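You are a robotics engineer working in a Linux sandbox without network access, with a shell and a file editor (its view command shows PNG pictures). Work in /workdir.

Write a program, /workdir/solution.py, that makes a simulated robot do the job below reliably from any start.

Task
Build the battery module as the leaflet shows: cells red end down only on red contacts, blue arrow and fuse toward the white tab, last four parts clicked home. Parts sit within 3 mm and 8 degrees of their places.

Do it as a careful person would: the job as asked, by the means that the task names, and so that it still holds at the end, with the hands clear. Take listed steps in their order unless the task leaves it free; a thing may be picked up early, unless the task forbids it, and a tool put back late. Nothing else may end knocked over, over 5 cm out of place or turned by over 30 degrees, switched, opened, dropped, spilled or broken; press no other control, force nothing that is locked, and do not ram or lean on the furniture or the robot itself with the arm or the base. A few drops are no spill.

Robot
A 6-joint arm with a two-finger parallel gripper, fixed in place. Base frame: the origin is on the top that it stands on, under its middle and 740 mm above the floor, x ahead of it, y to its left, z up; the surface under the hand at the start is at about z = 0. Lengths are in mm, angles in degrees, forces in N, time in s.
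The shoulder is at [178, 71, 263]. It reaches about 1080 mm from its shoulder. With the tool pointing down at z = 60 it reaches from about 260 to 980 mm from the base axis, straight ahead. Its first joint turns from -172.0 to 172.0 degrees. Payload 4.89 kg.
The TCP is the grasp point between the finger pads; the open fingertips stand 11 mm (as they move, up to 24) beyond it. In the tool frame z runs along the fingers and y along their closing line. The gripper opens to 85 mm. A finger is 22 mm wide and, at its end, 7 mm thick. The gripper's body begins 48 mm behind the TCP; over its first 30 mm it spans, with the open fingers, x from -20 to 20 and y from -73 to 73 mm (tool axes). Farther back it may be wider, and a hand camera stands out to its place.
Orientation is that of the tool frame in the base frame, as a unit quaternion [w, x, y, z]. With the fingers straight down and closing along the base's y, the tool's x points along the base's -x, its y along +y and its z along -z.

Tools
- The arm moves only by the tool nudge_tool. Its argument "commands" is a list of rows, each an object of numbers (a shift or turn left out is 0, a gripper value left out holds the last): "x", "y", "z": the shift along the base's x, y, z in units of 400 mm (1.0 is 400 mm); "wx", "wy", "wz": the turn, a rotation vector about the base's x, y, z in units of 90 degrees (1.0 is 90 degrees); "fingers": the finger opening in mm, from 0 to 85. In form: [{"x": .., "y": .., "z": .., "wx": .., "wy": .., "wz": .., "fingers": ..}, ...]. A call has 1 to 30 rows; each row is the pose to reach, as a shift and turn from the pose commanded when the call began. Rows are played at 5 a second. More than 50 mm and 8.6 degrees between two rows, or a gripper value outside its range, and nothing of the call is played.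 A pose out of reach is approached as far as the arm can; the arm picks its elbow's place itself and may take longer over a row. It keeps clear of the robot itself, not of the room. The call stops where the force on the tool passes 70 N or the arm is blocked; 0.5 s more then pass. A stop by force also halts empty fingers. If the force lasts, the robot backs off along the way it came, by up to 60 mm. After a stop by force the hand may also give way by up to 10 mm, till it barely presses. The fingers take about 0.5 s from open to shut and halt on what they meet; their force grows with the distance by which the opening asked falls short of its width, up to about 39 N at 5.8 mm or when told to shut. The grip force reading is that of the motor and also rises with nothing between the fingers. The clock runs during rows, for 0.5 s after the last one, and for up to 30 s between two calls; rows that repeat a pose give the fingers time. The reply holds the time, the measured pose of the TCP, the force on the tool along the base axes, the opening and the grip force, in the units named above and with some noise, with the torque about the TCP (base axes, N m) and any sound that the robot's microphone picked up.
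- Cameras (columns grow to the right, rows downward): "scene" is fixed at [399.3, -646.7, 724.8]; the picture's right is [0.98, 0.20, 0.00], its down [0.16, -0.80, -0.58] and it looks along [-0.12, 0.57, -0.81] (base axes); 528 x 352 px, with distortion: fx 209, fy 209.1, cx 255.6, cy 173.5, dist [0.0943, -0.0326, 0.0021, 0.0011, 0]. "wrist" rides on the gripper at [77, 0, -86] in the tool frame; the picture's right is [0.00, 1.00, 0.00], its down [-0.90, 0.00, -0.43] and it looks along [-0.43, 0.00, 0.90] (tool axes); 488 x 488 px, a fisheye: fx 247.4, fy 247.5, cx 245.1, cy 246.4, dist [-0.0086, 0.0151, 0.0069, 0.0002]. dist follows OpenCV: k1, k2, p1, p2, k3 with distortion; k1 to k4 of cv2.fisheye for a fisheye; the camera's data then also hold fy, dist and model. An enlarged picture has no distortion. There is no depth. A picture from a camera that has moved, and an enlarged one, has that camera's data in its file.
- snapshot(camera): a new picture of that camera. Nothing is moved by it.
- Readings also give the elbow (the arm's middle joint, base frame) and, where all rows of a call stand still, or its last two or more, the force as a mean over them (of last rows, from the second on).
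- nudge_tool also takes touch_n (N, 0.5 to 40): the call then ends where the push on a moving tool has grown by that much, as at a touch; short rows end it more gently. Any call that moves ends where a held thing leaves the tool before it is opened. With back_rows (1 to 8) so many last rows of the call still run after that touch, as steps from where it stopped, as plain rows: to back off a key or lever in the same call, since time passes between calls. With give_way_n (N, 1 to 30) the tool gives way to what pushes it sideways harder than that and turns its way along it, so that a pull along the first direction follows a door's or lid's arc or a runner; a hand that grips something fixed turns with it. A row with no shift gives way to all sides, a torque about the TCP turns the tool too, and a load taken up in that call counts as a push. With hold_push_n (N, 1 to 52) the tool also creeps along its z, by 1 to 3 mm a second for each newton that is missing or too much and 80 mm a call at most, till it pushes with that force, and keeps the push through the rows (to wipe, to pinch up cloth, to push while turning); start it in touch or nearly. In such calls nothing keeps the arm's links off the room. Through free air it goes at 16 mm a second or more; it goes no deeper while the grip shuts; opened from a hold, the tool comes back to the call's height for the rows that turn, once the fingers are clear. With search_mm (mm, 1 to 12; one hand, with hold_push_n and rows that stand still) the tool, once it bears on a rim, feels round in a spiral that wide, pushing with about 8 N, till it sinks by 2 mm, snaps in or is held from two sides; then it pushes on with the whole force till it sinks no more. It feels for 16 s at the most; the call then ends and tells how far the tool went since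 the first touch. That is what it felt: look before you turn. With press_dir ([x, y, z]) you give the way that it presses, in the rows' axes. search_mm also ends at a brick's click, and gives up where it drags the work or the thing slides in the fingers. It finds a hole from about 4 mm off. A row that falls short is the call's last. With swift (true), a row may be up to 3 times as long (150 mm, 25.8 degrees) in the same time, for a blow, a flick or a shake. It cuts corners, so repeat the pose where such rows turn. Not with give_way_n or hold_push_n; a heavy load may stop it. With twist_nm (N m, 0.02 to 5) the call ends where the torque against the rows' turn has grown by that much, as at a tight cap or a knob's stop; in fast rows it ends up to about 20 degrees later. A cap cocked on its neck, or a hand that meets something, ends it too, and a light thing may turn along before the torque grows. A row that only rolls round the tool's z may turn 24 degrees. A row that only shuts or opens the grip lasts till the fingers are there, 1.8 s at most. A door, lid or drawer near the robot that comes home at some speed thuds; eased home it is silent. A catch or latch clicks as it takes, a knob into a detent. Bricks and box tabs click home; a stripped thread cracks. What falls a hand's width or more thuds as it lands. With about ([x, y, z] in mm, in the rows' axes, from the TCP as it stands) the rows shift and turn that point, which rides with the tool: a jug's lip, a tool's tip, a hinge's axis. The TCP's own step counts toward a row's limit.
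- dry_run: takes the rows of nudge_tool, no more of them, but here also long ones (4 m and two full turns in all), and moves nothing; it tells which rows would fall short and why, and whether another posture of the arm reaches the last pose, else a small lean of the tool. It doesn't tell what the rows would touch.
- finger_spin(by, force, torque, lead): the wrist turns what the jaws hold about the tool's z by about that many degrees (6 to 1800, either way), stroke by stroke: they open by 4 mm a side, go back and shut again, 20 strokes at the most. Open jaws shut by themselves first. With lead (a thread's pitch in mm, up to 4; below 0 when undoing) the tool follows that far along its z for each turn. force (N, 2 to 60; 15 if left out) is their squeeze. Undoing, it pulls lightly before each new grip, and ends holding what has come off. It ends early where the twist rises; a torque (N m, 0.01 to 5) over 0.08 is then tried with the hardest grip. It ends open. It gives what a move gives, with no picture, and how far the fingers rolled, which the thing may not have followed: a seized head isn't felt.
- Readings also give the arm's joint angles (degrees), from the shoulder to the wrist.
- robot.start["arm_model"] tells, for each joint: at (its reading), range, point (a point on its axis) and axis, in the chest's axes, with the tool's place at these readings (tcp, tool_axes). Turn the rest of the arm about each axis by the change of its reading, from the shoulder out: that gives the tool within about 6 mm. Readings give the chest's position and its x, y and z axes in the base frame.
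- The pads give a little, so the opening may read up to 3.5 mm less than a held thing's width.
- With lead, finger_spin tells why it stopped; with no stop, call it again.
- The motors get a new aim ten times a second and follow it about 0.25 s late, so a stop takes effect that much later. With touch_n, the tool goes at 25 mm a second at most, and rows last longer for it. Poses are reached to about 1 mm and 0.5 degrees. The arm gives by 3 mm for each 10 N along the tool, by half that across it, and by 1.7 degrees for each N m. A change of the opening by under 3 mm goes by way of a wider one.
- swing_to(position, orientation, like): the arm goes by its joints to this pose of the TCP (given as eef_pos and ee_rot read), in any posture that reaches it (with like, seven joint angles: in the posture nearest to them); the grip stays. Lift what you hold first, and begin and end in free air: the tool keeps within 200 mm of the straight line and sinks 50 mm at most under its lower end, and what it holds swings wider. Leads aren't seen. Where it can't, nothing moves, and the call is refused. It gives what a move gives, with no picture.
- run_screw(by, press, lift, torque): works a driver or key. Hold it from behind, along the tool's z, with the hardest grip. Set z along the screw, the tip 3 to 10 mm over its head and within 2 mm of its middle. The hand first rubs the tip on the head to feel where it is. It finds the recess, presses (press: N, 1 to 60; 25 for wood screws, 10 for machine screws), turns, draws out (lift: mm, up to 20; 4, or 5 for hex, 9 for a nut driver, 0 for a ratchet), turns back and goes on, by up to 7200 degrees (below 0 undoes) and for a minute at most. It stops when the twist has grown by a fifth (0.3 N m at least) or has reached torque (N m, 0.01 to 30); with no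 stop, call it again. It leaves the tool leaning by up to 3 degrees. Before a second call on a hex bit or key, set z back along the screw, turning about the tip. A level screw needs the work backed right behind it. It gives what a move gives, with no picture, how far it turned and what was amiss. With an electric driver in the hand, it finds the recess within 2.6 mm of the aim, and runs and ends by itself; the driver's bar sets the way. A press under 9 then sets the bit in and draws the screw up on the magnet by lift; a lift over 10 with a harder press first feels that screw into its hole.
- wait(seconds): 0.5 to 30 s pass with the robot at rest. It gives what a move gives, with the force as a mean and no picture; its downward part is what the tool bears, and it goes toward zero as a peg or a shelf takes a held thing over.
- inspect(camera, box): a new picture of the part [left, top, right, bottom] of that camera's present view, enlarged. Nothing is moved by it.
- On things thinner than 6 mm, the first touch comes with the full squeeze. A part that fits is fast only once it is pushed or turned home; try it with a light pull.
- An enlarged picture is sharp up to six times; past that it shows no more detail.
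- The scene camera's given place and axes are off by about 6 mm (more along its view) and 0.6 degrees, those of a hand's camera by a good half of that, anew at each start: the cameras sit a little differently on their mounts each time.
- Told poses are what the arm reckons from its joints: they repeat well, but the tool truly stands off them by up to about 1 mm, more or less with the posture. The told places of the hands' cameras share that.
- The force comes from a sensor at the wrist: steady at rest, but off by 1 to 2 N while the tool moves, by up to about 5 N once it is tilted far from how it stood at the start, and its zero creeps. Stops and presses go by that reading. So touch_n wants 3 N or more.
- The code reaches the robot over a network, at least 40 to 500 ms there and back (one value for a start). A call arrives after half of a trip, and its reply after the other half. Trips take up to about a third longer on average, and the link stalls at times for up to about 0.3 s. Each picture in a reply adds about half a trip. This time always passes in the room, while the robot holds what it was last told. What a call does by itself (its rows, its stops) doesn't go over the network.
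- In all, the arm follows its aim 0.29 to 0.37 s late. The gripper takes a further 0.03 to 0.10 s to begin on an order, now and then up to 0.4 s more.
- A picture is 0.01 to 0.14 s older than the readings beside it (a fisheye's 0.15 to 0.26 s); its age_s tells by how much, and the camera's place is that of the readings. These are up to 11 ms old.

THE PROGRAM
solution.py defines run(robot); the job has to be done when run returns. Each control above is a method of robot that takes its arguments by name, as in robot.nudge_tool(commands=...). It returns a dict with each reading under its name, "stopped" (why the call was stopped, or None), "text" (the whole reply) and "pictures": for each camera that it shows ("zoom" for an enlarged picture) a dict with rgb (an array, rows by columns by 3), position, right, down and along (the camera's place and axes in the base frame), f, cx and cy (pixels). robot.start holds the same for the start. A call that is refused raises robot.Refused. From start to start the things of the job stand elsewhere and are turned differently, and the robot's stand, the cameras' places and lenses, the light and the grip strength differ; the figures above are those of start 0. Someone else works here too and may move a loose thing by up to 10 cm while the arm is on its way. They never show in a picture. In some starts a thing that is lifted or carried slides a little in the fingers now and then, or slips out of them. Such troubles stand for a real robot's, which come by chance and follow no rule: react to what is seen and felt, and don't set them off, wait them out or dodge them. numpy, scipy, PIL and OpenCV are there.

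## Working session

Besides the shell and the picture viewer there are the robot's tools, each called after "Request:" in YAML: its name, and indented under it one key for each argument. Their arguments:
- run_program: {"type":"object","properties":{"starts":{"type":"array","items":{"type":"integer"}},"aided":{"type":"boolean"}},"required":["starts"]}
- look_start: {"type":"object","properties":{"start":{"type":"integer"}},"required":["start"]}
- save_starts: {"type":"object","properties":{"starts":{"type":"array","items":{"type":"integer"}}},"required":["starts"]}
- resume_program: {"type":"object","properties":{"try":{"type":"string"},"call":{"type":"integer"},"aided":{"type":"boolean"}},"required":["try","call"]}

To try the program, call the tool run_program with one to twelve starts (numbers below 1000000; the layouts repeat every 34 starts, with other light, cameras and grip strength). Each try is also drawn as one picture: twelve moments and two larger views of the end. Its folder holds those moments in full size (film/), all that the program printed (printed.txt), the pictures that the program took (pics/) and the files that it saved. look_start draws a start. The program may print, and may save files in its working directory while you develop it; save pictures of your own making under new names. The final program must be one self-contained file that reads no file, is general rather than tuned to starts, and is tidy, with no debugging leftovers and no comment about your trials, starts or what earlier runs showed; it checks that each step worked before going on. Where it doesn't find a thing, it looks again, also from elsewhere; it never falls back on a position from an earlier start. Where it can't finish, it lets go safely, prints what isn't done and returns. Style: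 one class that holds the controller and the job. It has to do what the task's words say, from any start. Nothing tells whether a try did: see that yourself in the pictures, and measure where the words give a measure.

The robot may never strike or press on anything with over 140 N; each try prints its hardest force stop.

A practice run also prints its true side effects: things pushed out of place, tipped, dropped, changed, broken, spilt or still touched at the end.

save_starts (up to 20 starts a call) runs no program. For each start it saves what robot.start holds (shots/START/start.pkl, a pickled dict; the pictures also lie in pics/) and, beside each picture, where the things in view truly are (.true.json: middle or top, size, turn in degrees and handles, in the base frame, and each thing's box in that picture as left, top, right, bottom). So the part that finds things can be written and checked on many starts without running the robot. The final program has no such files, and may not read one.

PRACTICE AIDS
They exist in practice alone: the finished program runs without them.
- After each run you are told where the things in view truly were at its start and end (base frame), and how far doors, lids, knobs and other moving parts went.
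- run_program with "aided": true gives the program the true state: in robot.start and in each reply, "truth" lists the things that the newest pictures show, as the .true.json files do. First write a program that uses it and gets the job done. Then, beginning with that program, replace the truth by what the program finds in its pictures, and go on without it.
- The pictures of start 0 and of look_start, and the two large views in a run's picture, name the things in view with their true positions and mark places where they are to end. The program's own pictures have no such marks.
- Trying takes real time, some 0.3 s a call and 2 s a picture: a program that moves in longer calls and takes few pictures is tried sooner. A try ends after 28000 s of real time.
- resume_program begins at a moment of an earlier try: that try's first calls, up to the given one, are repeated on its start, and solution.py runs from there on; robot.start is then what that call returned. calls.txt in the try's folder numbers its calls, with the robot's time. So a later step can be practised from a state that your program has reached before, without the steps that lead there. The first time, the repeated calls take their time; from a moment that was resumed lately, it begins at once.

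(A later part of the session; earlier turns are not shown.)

```bash
cd /workdir; cat dev/p7_job.py
```

```text
    # ------------------------------------------------------------ taking and setting down

    def rank_grips(self, thing, goals):
        """The grips that there is room for, best first; those that suit one of the goals come before all others."""
        grips = grips_of(thing.kind, thing.pose)
        if not grips:
            raise RuntimeError(f"the {thing.kind} lies so that it cannot be gripped")
        rooms = np.zeros(len(grips))
        for opening in {grip.opening for grip in grips}:
            picks = [k for k, grip in enumerate(grips) if grip.opening == opening]
            ways = [(pose, pose @ shift(z=-20), pose @ shift(z=-HOVER), shift(z=LIFT) @ pose)
                    for pose in (grips[k].pose for k in picks)]
            rooms[picks] = self.room(np.concatenate(ways), opening, but=thing).reshape(-1, 4).min(axis=1)
        efforts, ranked = self.effort([grip.pose for grip in grips]), []
        for grip, room, effort, luck in zip(grips, rooms, efforts, self.scatter(0.4, len(grips))):
            if room > 0:
                grip.room = room  #DBG
                in_hand = inverse(grip.pose) @ thing.pose
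                grip.suits = room > 0.4 and bool(self.seats_for(thing.kind, in_hand, grip, goals))
                grip.cost = (0 if grip.suits else 5 + abs(grip.lean) / 20) + 6 * max(1 - room, 0) - 0.4 * min(room, 2) \
                    + effort / 200 - (grip.opening - grip.at.width) / 12 + grip.at.charge + luck
                if thing.kind == "fuse" and grip.suits:
                    grip.cost += abs(grip.lean - 33) / 30
                ranked.append(grip)
        return sorted(ranked, key=lambda grip: grip.cost)

    def seats_for(self, kind, in_hand, grip, goals):
        """Those of the goals that a part can be brought to as it is held, best first."""
        steep = 63 if kind == "fuse" else 14
        goals = [goal for goal in goals if 180 - tilt(goal @ inverse(in_hand)) < steep]
        hemmed_in = kind == "cell" and (grip.lean or (len(self.built) >= 3 and grip.at.point[2] < 55))
        if not goals or not grip.at.builds or hemmed_in:
            return []
        tools = [shift(z=self.steps[0].clear) @ goal @ inverse(in_hand) for goal in goals]
        rooms = self.room(tools, grip.at.width + 6)
        costs = self.effort(tools) - 60 * np.minimum(rooms, 2)
        return [goals[k] for k in np.argsort(costs) if rooms[k] >= 0.8]

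    def squeeze(self, thing, grip):
        """Shuts the fingers and makes sure that they have the part."""
        self.set_fingers(0.0)
        if not holds(grip, self.gap):
            self.set_fingers(0.0)
        if not holds(grip, self.gap):
            print('DBG missed gap', self.gap, self.force)  #DBG
            self.set_fingers(grip.opening)
            raise RuntimeError(f"the fingers missed the {thing.kind}")
        in_hand = along_pads(inverse(self.tool) @ grip.pose, grip.pivot) @ inverse(grip.pose) @ thing.pose
        self.things = [other for other in self.things if other is not thing]
        self.held = Record(kind=thing.kind, solids=thing.solids, grip=grip, in_hand=in_hand, as_taken=in_hand,
                           doubt=0.0 if grip.at.builds else 10.0)

    def take(self, thing, goals):
        """Looks closely at a part and picks it up.  Returns whether the grip suits the goals."""
        views = self.examine(thing)
        grips = self.rank_grips(thing, goals)[:8]
        grip = grips[self.travel(*(grip.pose @ shift(z=-HOVER) for grip in grips))]
        print('DBG grip', thing.kind, 'lean', grip.lean, 'room', round(grip.room, 2), 'suits', grip.suits, 'open', grip.opening)  #DBG
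        on_part = inverse(footing(thing.kind, thing.pose)) @ grip.pose
        if self.covered(thing, self.tool) < 0.4:
            views.append(self.close_up(SHAPES[thing.kind], thing.pose))
            self.confirm(thing, views, *self.locate(thing, views, span=0))
        grip.pose = footing(thing.kind, thing.pose) @ on_part
        self.opening = grip.opening
        self.move(grip.pose @ shift(z=-HOVER + 8))
        if self.feel(grip.pose, slow=5) and np.linalg.norm(spot(self.tool) - spot(grip.pose)) > 2.5:
            raise RuntimeError(f"the fingers met something on the way to the {thing.kind}")
        self.squeeze(thing, grip)
        self.move(shift(z=LIFT) @ self.aim, 8)
        return grip.suits

    def let_go(self, spare=8.0):
        """Opens the fingers a little.  Returns the part, at the pose where it was left."""
        held, self.held = self.held, None
        thing = thing_at(held.kind, self.tool @ held.in_hand)
        self.set_fingers(max(self.gap, held.grip.at.width) + spare)
        return thing

    def set_down(self, pose):
        """Lowers the held part to this pose on the table and opens the fingers round it."""
        doubt = self.held.doubt
        if not doubt:
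            self.look_in_hand()
        tool = pose @ inverse(self.held.in_hand)
        self.move(shift(z=7 + doubt) @ tool, 15)
        touched = self.feel(shift(z=-4 - doubt) @ tool, 3.5, slow=11 + 2 * doubt)
        if not touched or self.tool[2, 3] > tool[2, 3] + 4 + doubt:
            raise RuntimeError(f"the {self.held.kind} did not come down on the table")
        thing = self.let_go()
        thing.pose = righted(thing.kind, pose)
        self.things.append(thing)
        return thing

    def regrip(self, thing, before, grip):
        """Turns the open fingers about a part that rests between them, and takes it again."""
        pivots = straight(self.aim @ before.pivot, grip.pose @ grip.pivot, 6.0, 6.0)
        poses = [shift(z=2.5) @ pivot @ inverse(grip.pivot) for pivot in pivots]
        if not self.play(poses + [grip.pose] * 2):
            raise RuntimeError(f"the fingers met something at the {thing.kind}")
        self.squeeze(thing, grip)

    def plan_turns(self, place, rest):
        """The stations at which the held part is set down at place and gripped anew, till it rests as wanted.

        Each has the part's pose, the tool's pose that sets it down, and the next grip.
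        """
        held, kind = self.held, self.held.kind
        carried = hand(0, 0, 0, 0, held.grip.lean) @ held.in_hand
        raised = hand(0, 0, 0, 0, held.grip.lean - 90 * np.sign(held.grip.lean)) @ held.in_hand
        if kind == "case" and rest_of(raised) == UP:
            carried = raised
        under = footing(kind, carried)
        pose = place @ turn(z=bearing(under[:3, 0])) @ inverse(under) @ carried
        stations = [Record(pose=pose, tool=pose @ inverse(held.in_hand), grip=None)]
        while rest not in (None, rest_of(righted(kind, pose))) and abs(held.in_hand[1, 2]) < 0.5:
            lying = rest_of(pose) == SIDE
            forward = not lying or ((pose[:3, 2] @ place[:3, 0] > 0) == (rest == DOWN))
            height, middle = LYING[kind]
            end = max(middle - 18, 0)
            point = (-end if forward else end, 0, height) if lying else (0, 0, middle + end)
            lean = (38 if lying else 50) if forward else -42
            grip = grip_of(place, pinch(point, 2 * height, 4, 1.5, ()), 0, lean, 8)
            stations[-1].grip = grip
            turned = turn(*(place[:3, 1] * (90 if forward else -90))) @ pose
            turned[:3, 3] += spot(place) - spot(footing(kind, turned))
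            stations.append(Record(pose=turned, tool=turned @ inverse(pose) @ grip.pose, grip=None))
            pose = turned
        return stations

    def open_places(self):
        """Places on the table with room round them for the held part, best first, each with its cost."""
        table = chart_map(self.chart, "table", 0)[..., 0] > 0.6
        clear = cv2.distanceTransform(np.pad(table, 1).astype(np.uint8), cv2.DIST_L2, 3)[1:-1, 1:-1] * GRID
        points, clear = self.chart.points[::10, ::10].reshape(-1, 3), clear[::10, ::10].ravel()
        for thing in self.things:
            clear = np.minimum(clear, distance(thing.solids, carry(inverse(thing.pose), points)))
        radius, from_base, from_hand = (np.linalg.norm(points[:, :2] - place[:2], axis=1)
                                        for place in (SHOULDER, spot(self.base), spot(self.aim)))
        cost = from_base + 0.3 * from_hand + 4 * np.maximum(100 - clear, 0) \
            + 3 * np.maximum(np.abs(radius - 590) - 150, 0) + self.scatter(30, len(points))
        return [(cost[k], points[k, :2]) for k in np.argsort(cost) if clear[k] > self.held.solids[0].half[0] + 30]

    def plans_for(self, rest, goals):
        """Plans to set the held part down, best first: those after which a grip suits the goals."""
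        options, suited, others = [], [], []
        for cost, place in self.open_places()[:60]:
            for yaw in range(0, 360, 45):
                stations = self.plan_turns(standing(*place, 0, yaw), rest)
                tools = [station.tool for station in stations] + [station.grip.pose for station in stations[:-1]]
                lifted = [shift(z=12) @ tool for tool in tools] + [tools[len(stations) - 1] @ shift(z=-HOVER)]
                room = self.room(lifted, self.held.grip.opening).min()
                if room >= 1.2:
                    options.append((cost + self.effort(tools).max() - 80 * min(room, 2), stations))
            if len(options) > 40:
                break
        for _, stations in sorted(options, key=lambda option: option[0]):
            left = thing_at(self.held.kind, righted(self.held.kind, stations[-1].pose))
            wanted = goals and len(suited) < 3 and len(others) < 20
            suits = wanted and any(grip.suits for grip in self.rank_grips(left, goals)[:1])
            (suited if suits else others).append(stations)
        return suited + others

    def rearrange(self, rest=None, goals=()):
        """Sets the held part down on an open stretch of the table, and turns it over there till it rests as wanted."""
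        plans = self.plans_for(rest, goals)
        if not plans:
            self.held.in_hand, self.held.doubt = self.held.as_taken, max(self.held.doubt, 15.0)
            plans = self.plans_for(None, ())
        stations = plans[self.travel(*(shift(z=HOVER) @ stations[0].tool for stations in plans))]
        self.check_table()
        for station, following in zip(stations, stations[1:] + [None]):
            before = self.held.grip
            thing = self.set_down(station.pose)
            if following:
                self.regrip(thing, before, station.grip)
                raised = [shift(z=25) @ tool @ station.grip.pivot for tool in (self.aim, following.tool)]
                raised[0][2, 3] = raised[1][2, 3] = max(raised[0][2, 3], raised[1][2, 3])
                self.arrive(straight(self.aim, raised[0] @ inverse(station.grip.pivot), 12)
                            + [pivot @ inverse(station.grip.pivot) for pivot in straight(*raised)])
        self.set_fingers(self.opening + 8)
        self.back_off()
        return thing

    def fetch(self, step, goals):
        """Takes a part for the step, so that it can be brought to one of the goals."""
        def trouble(thing):
            turns = ({DOWN: 0, SIDE: 1, UP: 2} if step.rest == DOWN else {UP: 0, SIDE: 3, DOWN: 4})[rest_of(thing.pose)]
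            belied = sum(apart(thing.pose, decoy.pose) < 25 for decoy in self.decoys)
            way = apart(thing.pose, self.base) + self.scatter(150, 1)[0]
            return 1000 * turns + 1500 * belied + way - 9000 * bool(thing.floor)

        if not any(thing.kind == step.kind for thing in self.things):
            raise RuntimeError(f"no {step.kind} is to be seen")
        thing = min((thing for thing in self.things if thing.kind == step.kind), key=trouble)
        for _ in range(4):
            if self.take(thing, goals):
                return
            thing = self.rearrange(step.rest if step.kind in ("cell", "sleeve", "cap") else None, goals)
        raise RuntimeError(f"the {step.kind} could not be gripped as it is needed")

    # ------------------------------------------------------------ building

    def goals_for(self, step):
        """The poses that the step's part may end in: all turns of it that look the same."""
        under = self.base if step.on == "base" else next(thing.pose for thing in self.built if thing.kind == step.on)
        return [under @ standing(*step.at, yaw) @ resting(step.kind, step.rest)
                for yaw in range(0, 360, SHAPES[step.kind].period or 15)]

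    def way_in(self, step, tool, start):
        """The tool's poses from start above the part's place to where the hand has done its part.

        The case passes between the loose stack's middle and the base's, and draws the stack along further down.
        """
        if step.kind == "case":
            lean = spot(next(thing.pose for thing in self.built if thing.kind == "board")) - spot(self.base)
            heights = [start] + [height for height in (48, 20) if height < start - 3] + [step.slack]
            return [shift(*(lean[:2] * np.interp(height, [20, 48], [0, 0.65])), height) @ tool for height in heights]
        stop = step.slack if step.click else -3.0
        if step.kind == "cell" and step.clear:
            tips = carry(tool, [[side * 11, 0, tip_length(self.gap)] for side in (1, -1)])[:, 2].min()
            stop = CONTACT_Z + SHAPES["cell"].height + 1.5 - tips
        return [shift(z=start) @ tool, shift(z=stop) @ tool]

    def enter(self, step, tool, way, unloaded):
        """Feels the held part along its way in.  Returns whether it got past all that it can catch on."""
        if step.kind == "fuse":
            self.creep(way[-1][2, 3], 4.0, unloaded)
        elif step.kind == "case":
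            for pose in way:
                if self.feel(pose, 3.5, 2.4):
                    break
        else:
            self.feel(way[-1], 6.0, slow=step.slack + 4)
        print('DBG felt', spot(self.tool) - spot(tool), self.force, bool(self.reading["stopped"]))  #DBG
        return self.tool[2, 3] < (way[-1][2, 3] + 1.3 if step.click else max(way[-1][2, 3], tool[2, 3]) + step.slack)

    def insert(self, step, goals):
        """Brings the held part over its place and feels it in.  Where it catches: looks again, then tries to the sides.

        The lid is only set on, to be pressed later: a lid that snaps while it is gripped can lever the case off.
        """
        held, snaps = self.held, self.snaps
        seats = self.seats_for(step.kind, held.in_hand, held.grip, goals)
        self.left_at = goals[0]
        self.left_at = seats[self.travel(*(shift(z=step.entry + 12) @ seat @ inverse(held.in_hand) for seat in seats))]
        if self.snaps < len(self.due_clicks()):
            raise RuntimeError("a part has popped out")
        start, lowest, asides = step.entry, np.inf, [None]
        while asides:
            aside = asides.pop(0)
            if aside is None:
                self.look_in_hand()
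            sideways = self.base @ shift(*(() if aside is None else aside)) @ inverse(self.base)
            tool = sideways @ self.left_at @ inverse(held.in_hand)
            entry, *way = self.way_in(step, tool, start)
            self.move(entry, 15)
            unloaded = self.force
            entered = self.enter(step, tool, way, unloaded)
            if entered and step.click and self.snaps == snaps:
                self.creep(tool[2, 3] - 6, LID_REST if step.kind == "lid" else step.click, unloaded)
            if entered or self.snaps > snaps:
                self.ease_off()
                if step.on == "board" and self.snaps > snaps:
                    self.centre_stack(step)
                return
            if self.snaps < snaps:
                raise RuntimeError("a part has popped out")
            caught = self.tool[2, 3] - tool[2, 3]
            if caught < lowest - 8:
                lowest, asides = caught, [None] + SIDE_STEPS
            start = caught + 8
            self.play(straight(self.aim, shift(z=tool[2, 3] + start + 3 - self.aim[2, 3]) @ self.aim, 8))
        raise RuntimeError(f"the {step.kind} does not go in")

    def centre_stack(self, step):
        """Draws the loose stack back to the base's middle, by the held part that has just snapped onto it."""
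        astray = spot(self.tool @ self.held.in_hand)[:2] - carry(self.base, step.at)[:2]
        print('DBG centre', astray, self.force)  #DBG
        if np.linalg.norm(astray) > 0.7:
            self.play(straight(self.aim, shift(*-astray) @ self.aim, 0.5) + [shift(*-astray) @ self.aim], touch_n=4.0)
            print('DBG centred', spot(self.tool @ self.held.in_hand)[:2] - carry(self.base, step.at)[:2], self.force, self.reading["stopped"])  #DBG
            self.ease_off()
            moved = shift(*(spot(self.tool @ self.held.in_hand) - spot(self.left_at))[:2])
            self.left_at = moved @ self.left_at
            for thing in self.built[len(POCKETS):]:
                thing.pose = moved @ thing.pose

    def measure_built(self, step, goal, under):
        """Looks at the step's part in the module, from a second side if need be.

        Returns the pictures, the part's pose (None if it is not made out) and whether it sits in its place.
        A part that snaps in may still stand proud there, as it is pressed home later.
        """
        shape, views, thing = SHAPES[step.kind], [], thing_at(step.kind, goal)
        top, screens = carry(goal, [0, 0, shape.height * (step.rest == UP)]), self.screens_near(thing)
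        self.opening = OPEN
        self.built.append(thing)
        try:
            for yaws in ((0, 30, -30), (120, -120, 90, -90)):
                self.travel(*(hand(*top[:2], top[2] + 90, leaning(self.aim)[1] + yaw) for yaw in yaws))
                views.append(self.close_up(SHAPES[under.kind], under.pose) if under else self.close_up(shape, goal))
                pose, support = fit_near(views, shape, goal, screens)
                off, askew = spot(pose) - spot(goal), np.linalg.norm(rotation_vector(pose @ inverse(goal)))
                self.debug('built', step.kind, views, pose, support, screens, off, rotation_vector(pose @ inverse(goal)))  #DBG
                colourless = step.click and painted(views[-1], shape, pose, screens) < 0.2
                seen = support > (0.8 if colourless else 0.56)
                down = -3.5 < off[2] < (step.slack if step.click else 3.5)
                if seen and down and np.linalg.norm(off[:2]) < (4.5 if under else 3.5) and askew < 7:
                    return views, pose, True
            return views, pose if seen else None, False
        finally:
            self.built.pop()

    def inspect_built(self, step, goal):
        """Makes sure that the step's part sits in its place, and measures it and the part that it has moved along.

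        A round part is kept with its x toward the tab, so that the lid's rib comes to lie across as on the leaflet.
        """
        under = self.loose_under(step)
        views, pose, seated = self.measure_built(step, goal, under)
        self.left_at = None
        if not seated:
            if pose is not None:
                self.things.append(thing_at(step.kind, pose, floor=footing(step.kind, pose)[2, 3]))
            raise RuntimeError(f"the {step.kind} does not sit in its place")
        square = upright(pose) if step.kind in ("bus plate", "board") else self.goals_for(step)[0]
        self.built.append(thing_at(step.kind, shift(*(spot(pose) - spot(square))) @ square))
        if under:
            self.measure_anew(under, views)

    def loose_under(self, step):
        """The part of the loose stack that the step's part goes onto; None if it goes onto a fixed one."""
        return next((thing for thing in self.built if thing.kind == step.on and step.on != "case"), None)

    def measure_anew(self, thing, views):
        """Follows a part of the loose stack, which shifts a little whenever the stack is touched."""
        shape = SHAPES[thing.kind]
        screens = [(other.pose, other.solids) for other in self.built if other.pose[2, 3] > thing.pose[2, 3]]
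        start = scan(views, shape, [thing.pose], 3.75, 0.75, screens)
        pose, support = fit(views, shape, start, [1.5, 1.5, 0.3, 0, 0, 2], None, FINE, screens)
        self.debug('anew', thing.kind, views, pose, support, screens, spot(pose) - spot(thing.pose))  #DBG
        if support > 0.55:
            thing.pose = pose

    def due_clicks(self):
        """The steps done so far whose parts snap in, each with its part."""
        return [(step, thing) for step, thing in zip(STEPS, self.built) if step.click]

    def secure(self):
        """Presses with the fingertips on the parts that should have snapped in, as long as a snap is lacking.

        The case, once it is on, comes first; the lid, once it is on, hides all but the case's wall.
        """
        due = self.due_clicks()
        for step, thing in due[3:] or due[2:] + due[:2]:
            if self.snaps < len(due):
                point, self.opening = spot(thing.pose) + self.base[:3, :3] @ PRESS_POINTS[thing.kind], 0.0
                top = max(other.pose[2, 3] + SHAPES[other.kind].height for _, other in due) + 10
                goals = [hand(*point[:2], top + tip_length(0), bearing(self.base[:3, 0]) + yaw) for yaw in (0, 180)]
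                self.travel(*(goals[k] for k in np.argsort(self.effort(goals))))
                self.move(shift(z=point[2] + 5 - top) @ self.aim, 8)
                self.creep(self.aim[2, 3] - 15, step.click + self.failures, self.force)
                self.ease_off()
                self.back_off(top + 20 - point[2])
        if due[3:] and self.snaps < len(due):
            self.clasp_case(spot(self.built[-1].pose))
        if self.snaps < len(due):
            raise RuntimeError("a part has not clicked home")

    def clasp_case(self, lid):
        """Pushes the case home by its wall, below the lid at that place; a push on the lid does not snap it in.

        The case is wider than the open fingers, so they clasp it off its middle.
        """
        self.opening, snaps = OPEN, self.snaps
        yaws = leaning(self.aim)[1] + 40.0 * self.failures + np.array([0, 90, -90, 180])
        self.travel(*(hand(*(lid[:2] - polar(27, yaw)), lid[2] + HOVER, yaw) for yaw in yaws))
        if not self.feel(shift(z=-HOVER - 8) @ self.aim, 4.0):
            unloaded = self.force
            self.set_fingers(74)
            if self.snaps == snaps:
                self.creep(self.tool[2, 3] - 3, 8.0, unloaded)
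                self.ease_off()
            self.set_fingers(OPEN)
        self.back_off(lid[2] + HOVER - self.aim[2, 3])

    def build(self):
        """Does the next step, or as much of it as is left after a mishap."""
        step = self.steps[0]
        if self.left_at is None:
            under, disturbed = self.loose_under(step), self.failures or self.snaps < len(self.due_clicks())
            self.secure()
            if under and disturbed:
                self.look_from_above(under)
                self.measure_anew(under, [self.close_up(SHAPES[under.kind], under.pose)])
            goals = self.goals_for(step)
            self.fetch(step, goals)
            self.insert(step, goals)
            self.let_go(6.0)
            self.back_off(30)
        self.inspect_built(step, self.left_at)
        self.steps.pop(0)
        self.decoys = []

    def attempt(self, action):
        """Returns whether the action worked."""
        try:
            action()
        except RuntimeError as trouble:
            print(f"Trouble: {trouble}.")
            return False
        return True

    def recover(self):
        """Goes into free air, frees the hand, and looks the table over anew."""
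        if self.left_at is not None and (self.held or apart(self.tool, self.base) > 120):
            self.left_at = None
        self.withdraw()
        if self.held and not self.attempt(self.rearrange):
            self.withdraw()
        if self.chart and self.steps:
            self.survey()
        if self.held:
            self.rearrange()

    def persist(self, action):
        """Tries an action till it works, with a recovery after each failure."""
        for failures in range(TRIES):
            self.failures = failures
            if (not failures or self.attempt(self.recover)) and self.attempt(action):
                return
        raise RuntimeError("too many tries have failed")

    def park(self):
        """Sets down what is still in the hand, and lifts the open hand clear."""
        self.attempt(self.withdraw)
        if self.held:
            self.attempt(self.rearrange)
        self.attempt(self.lower_and_release)
        self.attempt(self.withdraw)

    def lower_and_release(self):
        """Lowers a part that is still held till it touches what is under it, and lets go."""
        if self.held:
            self.feel(shift(z=-self.aim[2, 3]) @ self.aim)
            self.let_go()

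    def run(self):
        try:
            self.persist(self.set_up)
            while self.steps:
                self.persist(self.build)
            self.persist(self.secure)
            print("The module is built.")
        except RuntimeError as trouble:
            undone = [step.kind for step in self.steps] or ["the last click"]
            print(f"Given up, as {trouble}.  Not done: {', '.join(undone)}.")
        self.park()


def run(robot):
    ModuleBuilder(robot).run()
```

```bash
cd /workdir; cat dev/p5_arm.py dev/hooks.py; tail -5 solution.py
```

```text
# ---------------------------------------------------------------- the arm and the hand, as balls

SHOULDER = np.array([60.0, 0.0, 263.0])
UPPER_ARM, FOREARM, WRIST_SIDE, WRIST_LINK, TOOL_LENGTH = 425.0, 392.0, 134.0, 100.0, 242.0
ROLL_LIMIT = 170.0
STAND = [block(-130, 152, -220, 146, 68, 100), disc(75, 100, 335, SHOULDER[:2]), disc(28, 100, 1200, (-82, -170))]
OPEN = 85.0
GIVE = 0.2  # mm for each N across the tool


def tip_length(opening):
    """How far the fingertips stand beyond the TCP."""
    return float(np.interp(opening, [0, 14, 26, 40, 60, 85], [24.1, 24.4, 23.9, 22.6, 18.8, 10.7]))


def finger_solids(opening):
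    tip, inner = tip_length(opening), max(opening, 0.0) / 2
    parts = ((11.5, inner - 0.3, inner + 9, tip - 38, tip + 0.5), (14, inner + 3, inner + 32, tip - 60, tip - 24))
    return [block(-w, w, *sorted((side * y0, side * y1)), z0, z1) for w, y0, y1, z0, z1 in parts for side in (1, -1)] \
        + [block(-21, 21, -74, 74, -150, -47)]


def hand_balls(opening):
    """Rows of x, y, z, radius and the room that the ball should have, in the tool's frame."""
    tip, inner = tip_length(opening), opening / 2
    finger = [(x, inner + 3.6, tip - back, 3.6, 3) for x in (-7.6, 0, 7.6) for back in (3.6, 12, 20)]
    finger += [(x, inner + 8, tip - 30, 8, 4) for x in (-5, 5)]
    finger += [(0, inner + 18, tip - 46, 14, 5), (0, inner / 2 + 38, -64, 16, 8), (0, inner / 3 + 10, -58, 20, 8)]
    body = [(0, 0, z, 40, 12) for z in (-100, -130, -165, -200)]
    cameras = [(84, 0, -98, 23, 12), (55, 0, -110, 14, 12), (-52, 0, -90, 26, 12)]
    return np.array(finger + [(x, -y, z, r, room) for x, y, z, r, room in finger] + body + cameras, float)


def grip_of(frame, at, yaw, lean, spare):
    """The tool's pose for a pinch on a part that rests in frame.

    Where the floor keeps leaning tips short of the point, the hand goes on till the pads' low corners are beside it.
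    """
    slant = np.radians(abs(lean))
    depth = min(at.depth, (at.point[2] - at.floor - 11.0 * np.sin(slant)) / np.cos(slant))
    onward = shift(*polar(2.0 * max(-depth, 0.0) * np.sign(lean), yaw))
    pose = frame @ onward @ hand(*at.point, yaw, lean) @ shift(z=depth - tip_length(at.width))
    return Record(pose=pose, at=at, lean=lean, opening=at.width + spare,
                  pivot=shift(*carry(inverse(pose) @ frame, at.point)))


def along_pads(move, pivot):
    """What is left of a move of a held part, as the pads only let it slide along them and swing about the pivot's y."""
    local = inverse(pivot) @ move @ pivot
    return pivot @ shift(local[0, 3], 0, local[2, 3]) @ turn(y=rotation_vector(local)[1]) @ inverse(pivot)


def holds(grip, gap):
    """Whether fingers that read this gap have the part between them."""
    vague = 0.0 if grip.at.builds else 6.0
    return max(grip.at.width - 4.5 - vague, grip.at.width / 3) < gap < grip.at.width + 2.5 + vague


def grips_of(kind, pose):
    frame = footing(kind, pose)
    grips = [grip_of(frame, at, yaw, lean, spare) for at in PINCHES.get((kind, rest_of(pose)), ())
             for yaw in at.yaws for lean in at.leans for spare in at.spares]
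    if (kind, rest_of(pose)) == ("case", SIDE):
        return [grip for grip in grips if grip.at.point[0] * grip.pose[:3, 2] @ frame[:3, 0] < 0]
    return grips


def posture(poses):
    """For a stack of tool poses: whether the arm reaches each, the last joint's angle and the links' balls."""
    ahead = poses[:, :3, 2]
    wrist = poses[:, :3, 3] - TOOL_LENGTH * ahead
    out = wrist - SHOULDER
    radius = np.hypot(out[:, 0], out[:, 1])
    swing = np.arctan2(out[:, 1], out[:, 0]) - np.arcsin(np.minimum(WRIST_SIDE / np.maximum(radius, 1.0), 1.0))
    side = np.column_stack([-np.sin(swing), np.cos(swing), np.zeros(len(poses))])
    link = unit(np.cross(ahead, side))
    bend = wrist - WRIST_LINK * link
    chord = bend - WRIST_SIDE * side - SHOULDER
    span = np.linalg.norm(chord, axis=1, keepdims=True)
    along = (UPPER_ARM ** 2 - FOREARM ** 2 + span ** 2) / (2 * span)
    across = np.sqrt(np.maximum(UPPER_ARM ** 2 - along ** 2, 0.0))
    elbow = SHOULDER + along * unit(chord) + across * np.cross(unit(chord), side)
    facing = -poses[:, :3, 0]
    roll = np.degrees(np.arctan2(-np.sum(np.cross(facing, link) * ahead, axis=1), np.sum(facing * link, axis=1)))
    reached = (span[:, 0] > 170) & (span[:, 0] < UPPER_ARM + FOREARM - 8) & (radius > WRIST_SIDE + 60)
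    centres = [wrist, wrist - 50 * link, bend, bend - 65 * side, bend - 130 * side]
    centres += [elbow + share * (SHOULDER + chord - elbow) for share in np.linspace(0, 0.85, 6)]
    radii = [52, 46, 52, 50, 56] + [60] + [46] * 5
    return reached & (np.abs(roll) < ROLL_LIMIT), roll, np.stack(centres, axis=1), np.array(radii, float)


def within_reach(pose):
    """The pose, drawn in toward the shoulder as far as the arm's length asks."""
    inward = np.append(unit(SHOULDER[:2] - pose[:2, 3]), 0.0)
    options = [pose] + [shift(*(inward * length)) @ pose for length in range(15, 150, 15)]
    return options[np.argmax(posture(np.array(options))[0])]


def leaning(pose):
    """A tool pose as the rotation vector that leans it from straight down, and its yaw before that."""
    lean = unit(np.cross([0.0, 0.0, -1.0], pose[:3, 2])) * (180.0 - tilt(pose))
    return lean, bearing(-(turn(*-lean) @ pose)[:3, 0])


def straight(start, goal, step=45.0, step_turn=8.0):
    """The poses after start on the direct way to the goal."""
    move, twist = spot(goal) - spot(start), rotation_vector(goal @ inverse(start))
    count = max(1, int(np.ceil(max(np.linalg.norm(move) / step, np.linalg.norm(twist) / step_turn))))
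    poses = []
    for share in np.arange(1, count + 1) / count:
        poses.append(turn(*(twist * share)) @ start)
        poses[-1][:3, 3] = spot(start) + move * share
    return poses


def joined(corners, step=45.0):
    """The poses after the first corner on the direct ways from each to the next."""
    return [pose for start, goal in zip(corners, corners[1:]) for pose in straight(start, goal, step)]


def way_up(pose, height, slant):
    """The corners of a way from the pose up to that height: back along the fingers by up to slant, then straight up."""
    corners = [pose]
    if height > pose[2, 3]:
        corners.append(pose @ shift(z=-min((pose[2, 3] - height) / min(pose[2, 2], -0.5), slant)))
        if height > corners[-1][2, 3] + 1:
            corners.append(shift(z=height - corners[-1][2, 3]) @ corners[-1])
        corners[-1] = within_reach(corners[-1])
    return corners


def swing_round(start, goal, bulge):
    """The poses after start on a way round the first joint that keeps the last joint within its range."""
    ends = []
    for pose, roll in zip((start, goal), posture(np.array([start, goal]))[1]):
        out, (lean, yaw) = spot(pose) - SHOULDER, leaning(pose)
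        azimuth = bearing(out)
        plain_yaw = azimuth - 15.0 - roll
        ends.append(np.array([np.hypot(out[0], out[1]), azimuth, pose[2, 3], plain_yaw + wrap(yaw - plain_yaw), *lean]))
    change = ends[1] - ends[0]
    length = np.linalg.norm([abs(change[0]) + 3 * bulge, np.radians(change[1]) * (max(ends[0][0], ends[1][0]) + bulge),
                             change[2]])
    count = max(1, int(np.ceil(max(length / 45.0, np.linalg.norm(change[3:]) / 7.5))))
    poses = []
    for share in np.arange(1, count + 1) / count:
        radius, azimuth, z, yaw, *lean = ends[0] + change * share
        place = SHOULDER[:2] + polar(radius + bulge * np.sin(np.pi * share), azimuth)
        poses.append(shift(*place, z) @ turn(*lean) @ hand(0, 0, 0, yaw))
    return poses


def rows_between(start, poses):
    """The rows of nudge_tool for these poses, with the turn carried on past half a circle."""
    rows, before = [], np.zeros(3)
    for pose in poses:
        twist = rotation_vector(pose @ inverse(start))
        before = min(twist, twist - 360.0 * unit(twist), key=lambda option: np.linalg.norm(option - before))
        values = np.append((spot(pose) - spot(start)) / 400.0, before / 90.0)
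        rows.append(dict(zip(("x", "y", "z", "wx", "wy", "wz"), map(float, values))))
    return rows


# ---------------------------------------------------------------- the job

def step_of(kind, on, at, entry, slack, rest=UP, clear=0.0, click=0.0):
    """The part goes to at in the frame of the part named on.

    It is felt in from entry above that, and is past all that it can catch on at slack.  The hand lets go
    at clear above it at the latest.  click is the hardest push for a part that snaps in.
    """
    return Record(kind=kind, on=on, at=at, entry=entry, slack=slack, rest=rest, clear=clear, click=click)


STEPS = [step_of("cell", "base", (*POCKETS[k], CONTACT_Z), 24, 2.5) for k in (1, 3, 5)] \
    + [step_of("cell", "base", (*POCKETS[k], CONTACT_Z), 70, 2.5, DOWN, clear=18) for k in (0, 2, 4)] \
    + [step_of("cell", "base", (*POCKETS[6], CONTACT_Z), 70, 2.5, clear=18),
       step_of("bus plate", "base", (0, 0, CONTACT_Z + 56.5), 13, 2.8),
       step_of("sleeve", "bus plate", (0, 0, 12), 47, 4),
       step_of("board", "bus plate", (0, 0, 38), 21, 4),
       step_of("cap", "board", (0, 0, 2.5), 18, 5, click=26),
       step_of("fuse", "board", (25, 0, 4.3), 16, 8, clear=5, click=14),
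       step_of("case", "base", (0, 0, RIM_Z), 133, 4, click=26),
       step_of("lid", "case", (0, 0, 129.5), 14, 4, clear=14, click=26)]
PRESS_POINTS = {"cap": (0, 0, 18), "fuse": (0, 0, 33), "case": (0, 42, 136), "lid": (0, 0, 14)}
SIDE_STEPS = [polar(1.2, way) for way in (0, 180, 90, 270)] \
    + [polar(2.3, way) for way in (0, 180, 90, 270, 45, 225, 135, 315)]
FURNITURE = ("leaflet", "rack", "rest", "fuse block")
LOOKOUTS = [(50, 240), (50, 0), (50, -240), (190, 130), (190, -130), (-70, 130), (-70, -130), (50, 430), (50, -430)]
CHART_SIZE = (420, 630)
HOVER, LIFT, LID_REST, TRIES = 45.0, 18.0, 3.5, 12


# ---- development hooks (not part of the final program)
import pickle, time
np.set_printoptions(precision=1, suppress=True, linewidth=200)
_N = [0]; _T = [0]
_TR = [[]]
_ask = ModuleBuilder.ask
def _as(self, control, **arguments):
    r = _ask(self, control, **arguments)
    if control in ('inspect', 'snapshot'):
        _TR[0] = r.get('truth') or []
    return r
ModuleBuilder.ask = _as
def _true(kind, c, tight):
    ts = [t for t in _TR[0] if kind.split()[-1] == t['name'].split()[-1]]
    if not ts:
        return ''
    t = min(ts, key=lambda t: np.linalg.norm(np.array(t['centre']) - c))
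    return f"| true-est {np.array(t['centre']) - c} tilt {t['tilt']} yaw {t['yaw']}"
def _debug(self, what, kind, views, pose, support, screens, *more):
    _N[0] += 1
    shape = SHAPES[kind]
    v = views[-1]
    a = v.rgb.copy()
    for u in outline(v, shape, pose, [*screens, *v.screens])[1]:
        cv2.circle(a, (int(round(u[0] * 16)), int(round(u[1] * 16))), 14, (255, 255, 0), -1, cv2.LINE_AA, 4)
    cv2.putText(a, f'{_N[0]} {what} {kind} {support:.2f}', (4, 18), 0, 0.6, (255, 0, 255), 2)
    cv2.imwrite(f'd{_N[0]:03d}.jpg', a[:, :, ::-1])
    if what != 'locate' or len(views) > 1 or support < 0.6: pickle.dump(dict(what=what, kind=kind, views=[{k: x for k, x in vars(w).items() if k not in ('slopes', 'classes')} for w in views], pose=pose, screens=screens, tool=self.tool,
                     held=self.held), open(f'd{_N[0]:03d}.pkl', 'wb'))
    c = carry(pose, [0, 0, shape.height / 2])
    print(f'DBG {_N[0]} t{self.reading["time"]:.0f} {what} {kind} {support:.2f}', c, 'tilt', round(tilt(pose), 1), *more, _true(kind, c, 0))
ModuleBuilder.debug = _debug
_squeeze = ModuleBuilder.squeeze
def _sq(self, thing, grip):
    _squeeze(self, thing, grip)
    print('DBG squeeze gap', self.gap, 'F', self.force, 'off', spot(inverse(self.tool) @ grip.pose))
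ModuleBuilder.squeeze = _sq
_play = ModuleBuilder.play
def _pl(self, poses, **options):
    try:
        return _play(self, poses, **options)
    finally:
        t = self.reading['text']; _T[0] = self.reading['time']
        if (self.reading['stopped'] and 'touch_n' not in options) or 'out of reach' in t:
            print('DBG reply', self.reading['time'], spot(self.tool), self.force, self.gap, extra(self.reading))
ModuleBuilder.play = _pl
import builtins
_log = open('log.txt', 'w')
def print(*a):
    builtins.print(*a, file=_log, flush=True)
    if not str(a[0]).startswith('DBG'):
        builtins.print(*a, '@', _T[0])
_build = ModuleBuilder.build
def _bd(self):
    state = {k: v for k, v in vars(self).items() if k not in ('robot', 'reading', 'chart', 'lens', 'set_up')}
    if not self.failures:
        pickle.dump(state, open(f'state{len(self.built):02d}.pkl', 'wb'))
    print('DBG STEP', len(self.built), self.steps[0].kind, 't', self.reading['time'])
    return _build(self)
ModuleBuilder.build = _bd
KNOWN = ('time', 'eef_pos', 'ee_rot', 'wrist_', 'finger_gap', 'gripper_force', 'joint angles', 'elbow', 'chest', 'joints allow', 'mean force')
def extra(reading):
    return [l[:110] for l in reading['text'].split('\n') if not l.startswith(KNOWN)]
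def truth(self, *names):
    r = self.robot.snapshot(camera='scene')
    print('DBG truth', [(t['name'].split()[-1], *map(int, t['centre']), int(t['yaw']), t['tilt']) for t in r.get('truth', []) if any(n in t['name'] for n in names)])
_ib = ModuleBuilder.inspect_built
def _ibt(self, step, goal):
    _ib(self, step, goal)
    if len(self.built) in (7, 12, 13, 14):
        seen = list(_TR[0])
        if len(self.built) == 13:
            seen += self.robot.snapshot(camera='wrist').get('truth') or []
        print('DBG TRUTH', len(self.built), [(t['name'], t['centre'], t['yaw'], t['tilt']) for t in seen if np.linalg.norm(np.array(t['centre'][:2]) - self.base[:2, 3]) < 50])
ModuleBuilder.inspect_built = _ibt
    self.persist(self.build)
    self.persist(self.secure)
    print('snaps', self.snaps)
    truth(self, 'fuse', 'cap', 'board')
    self.park()
```

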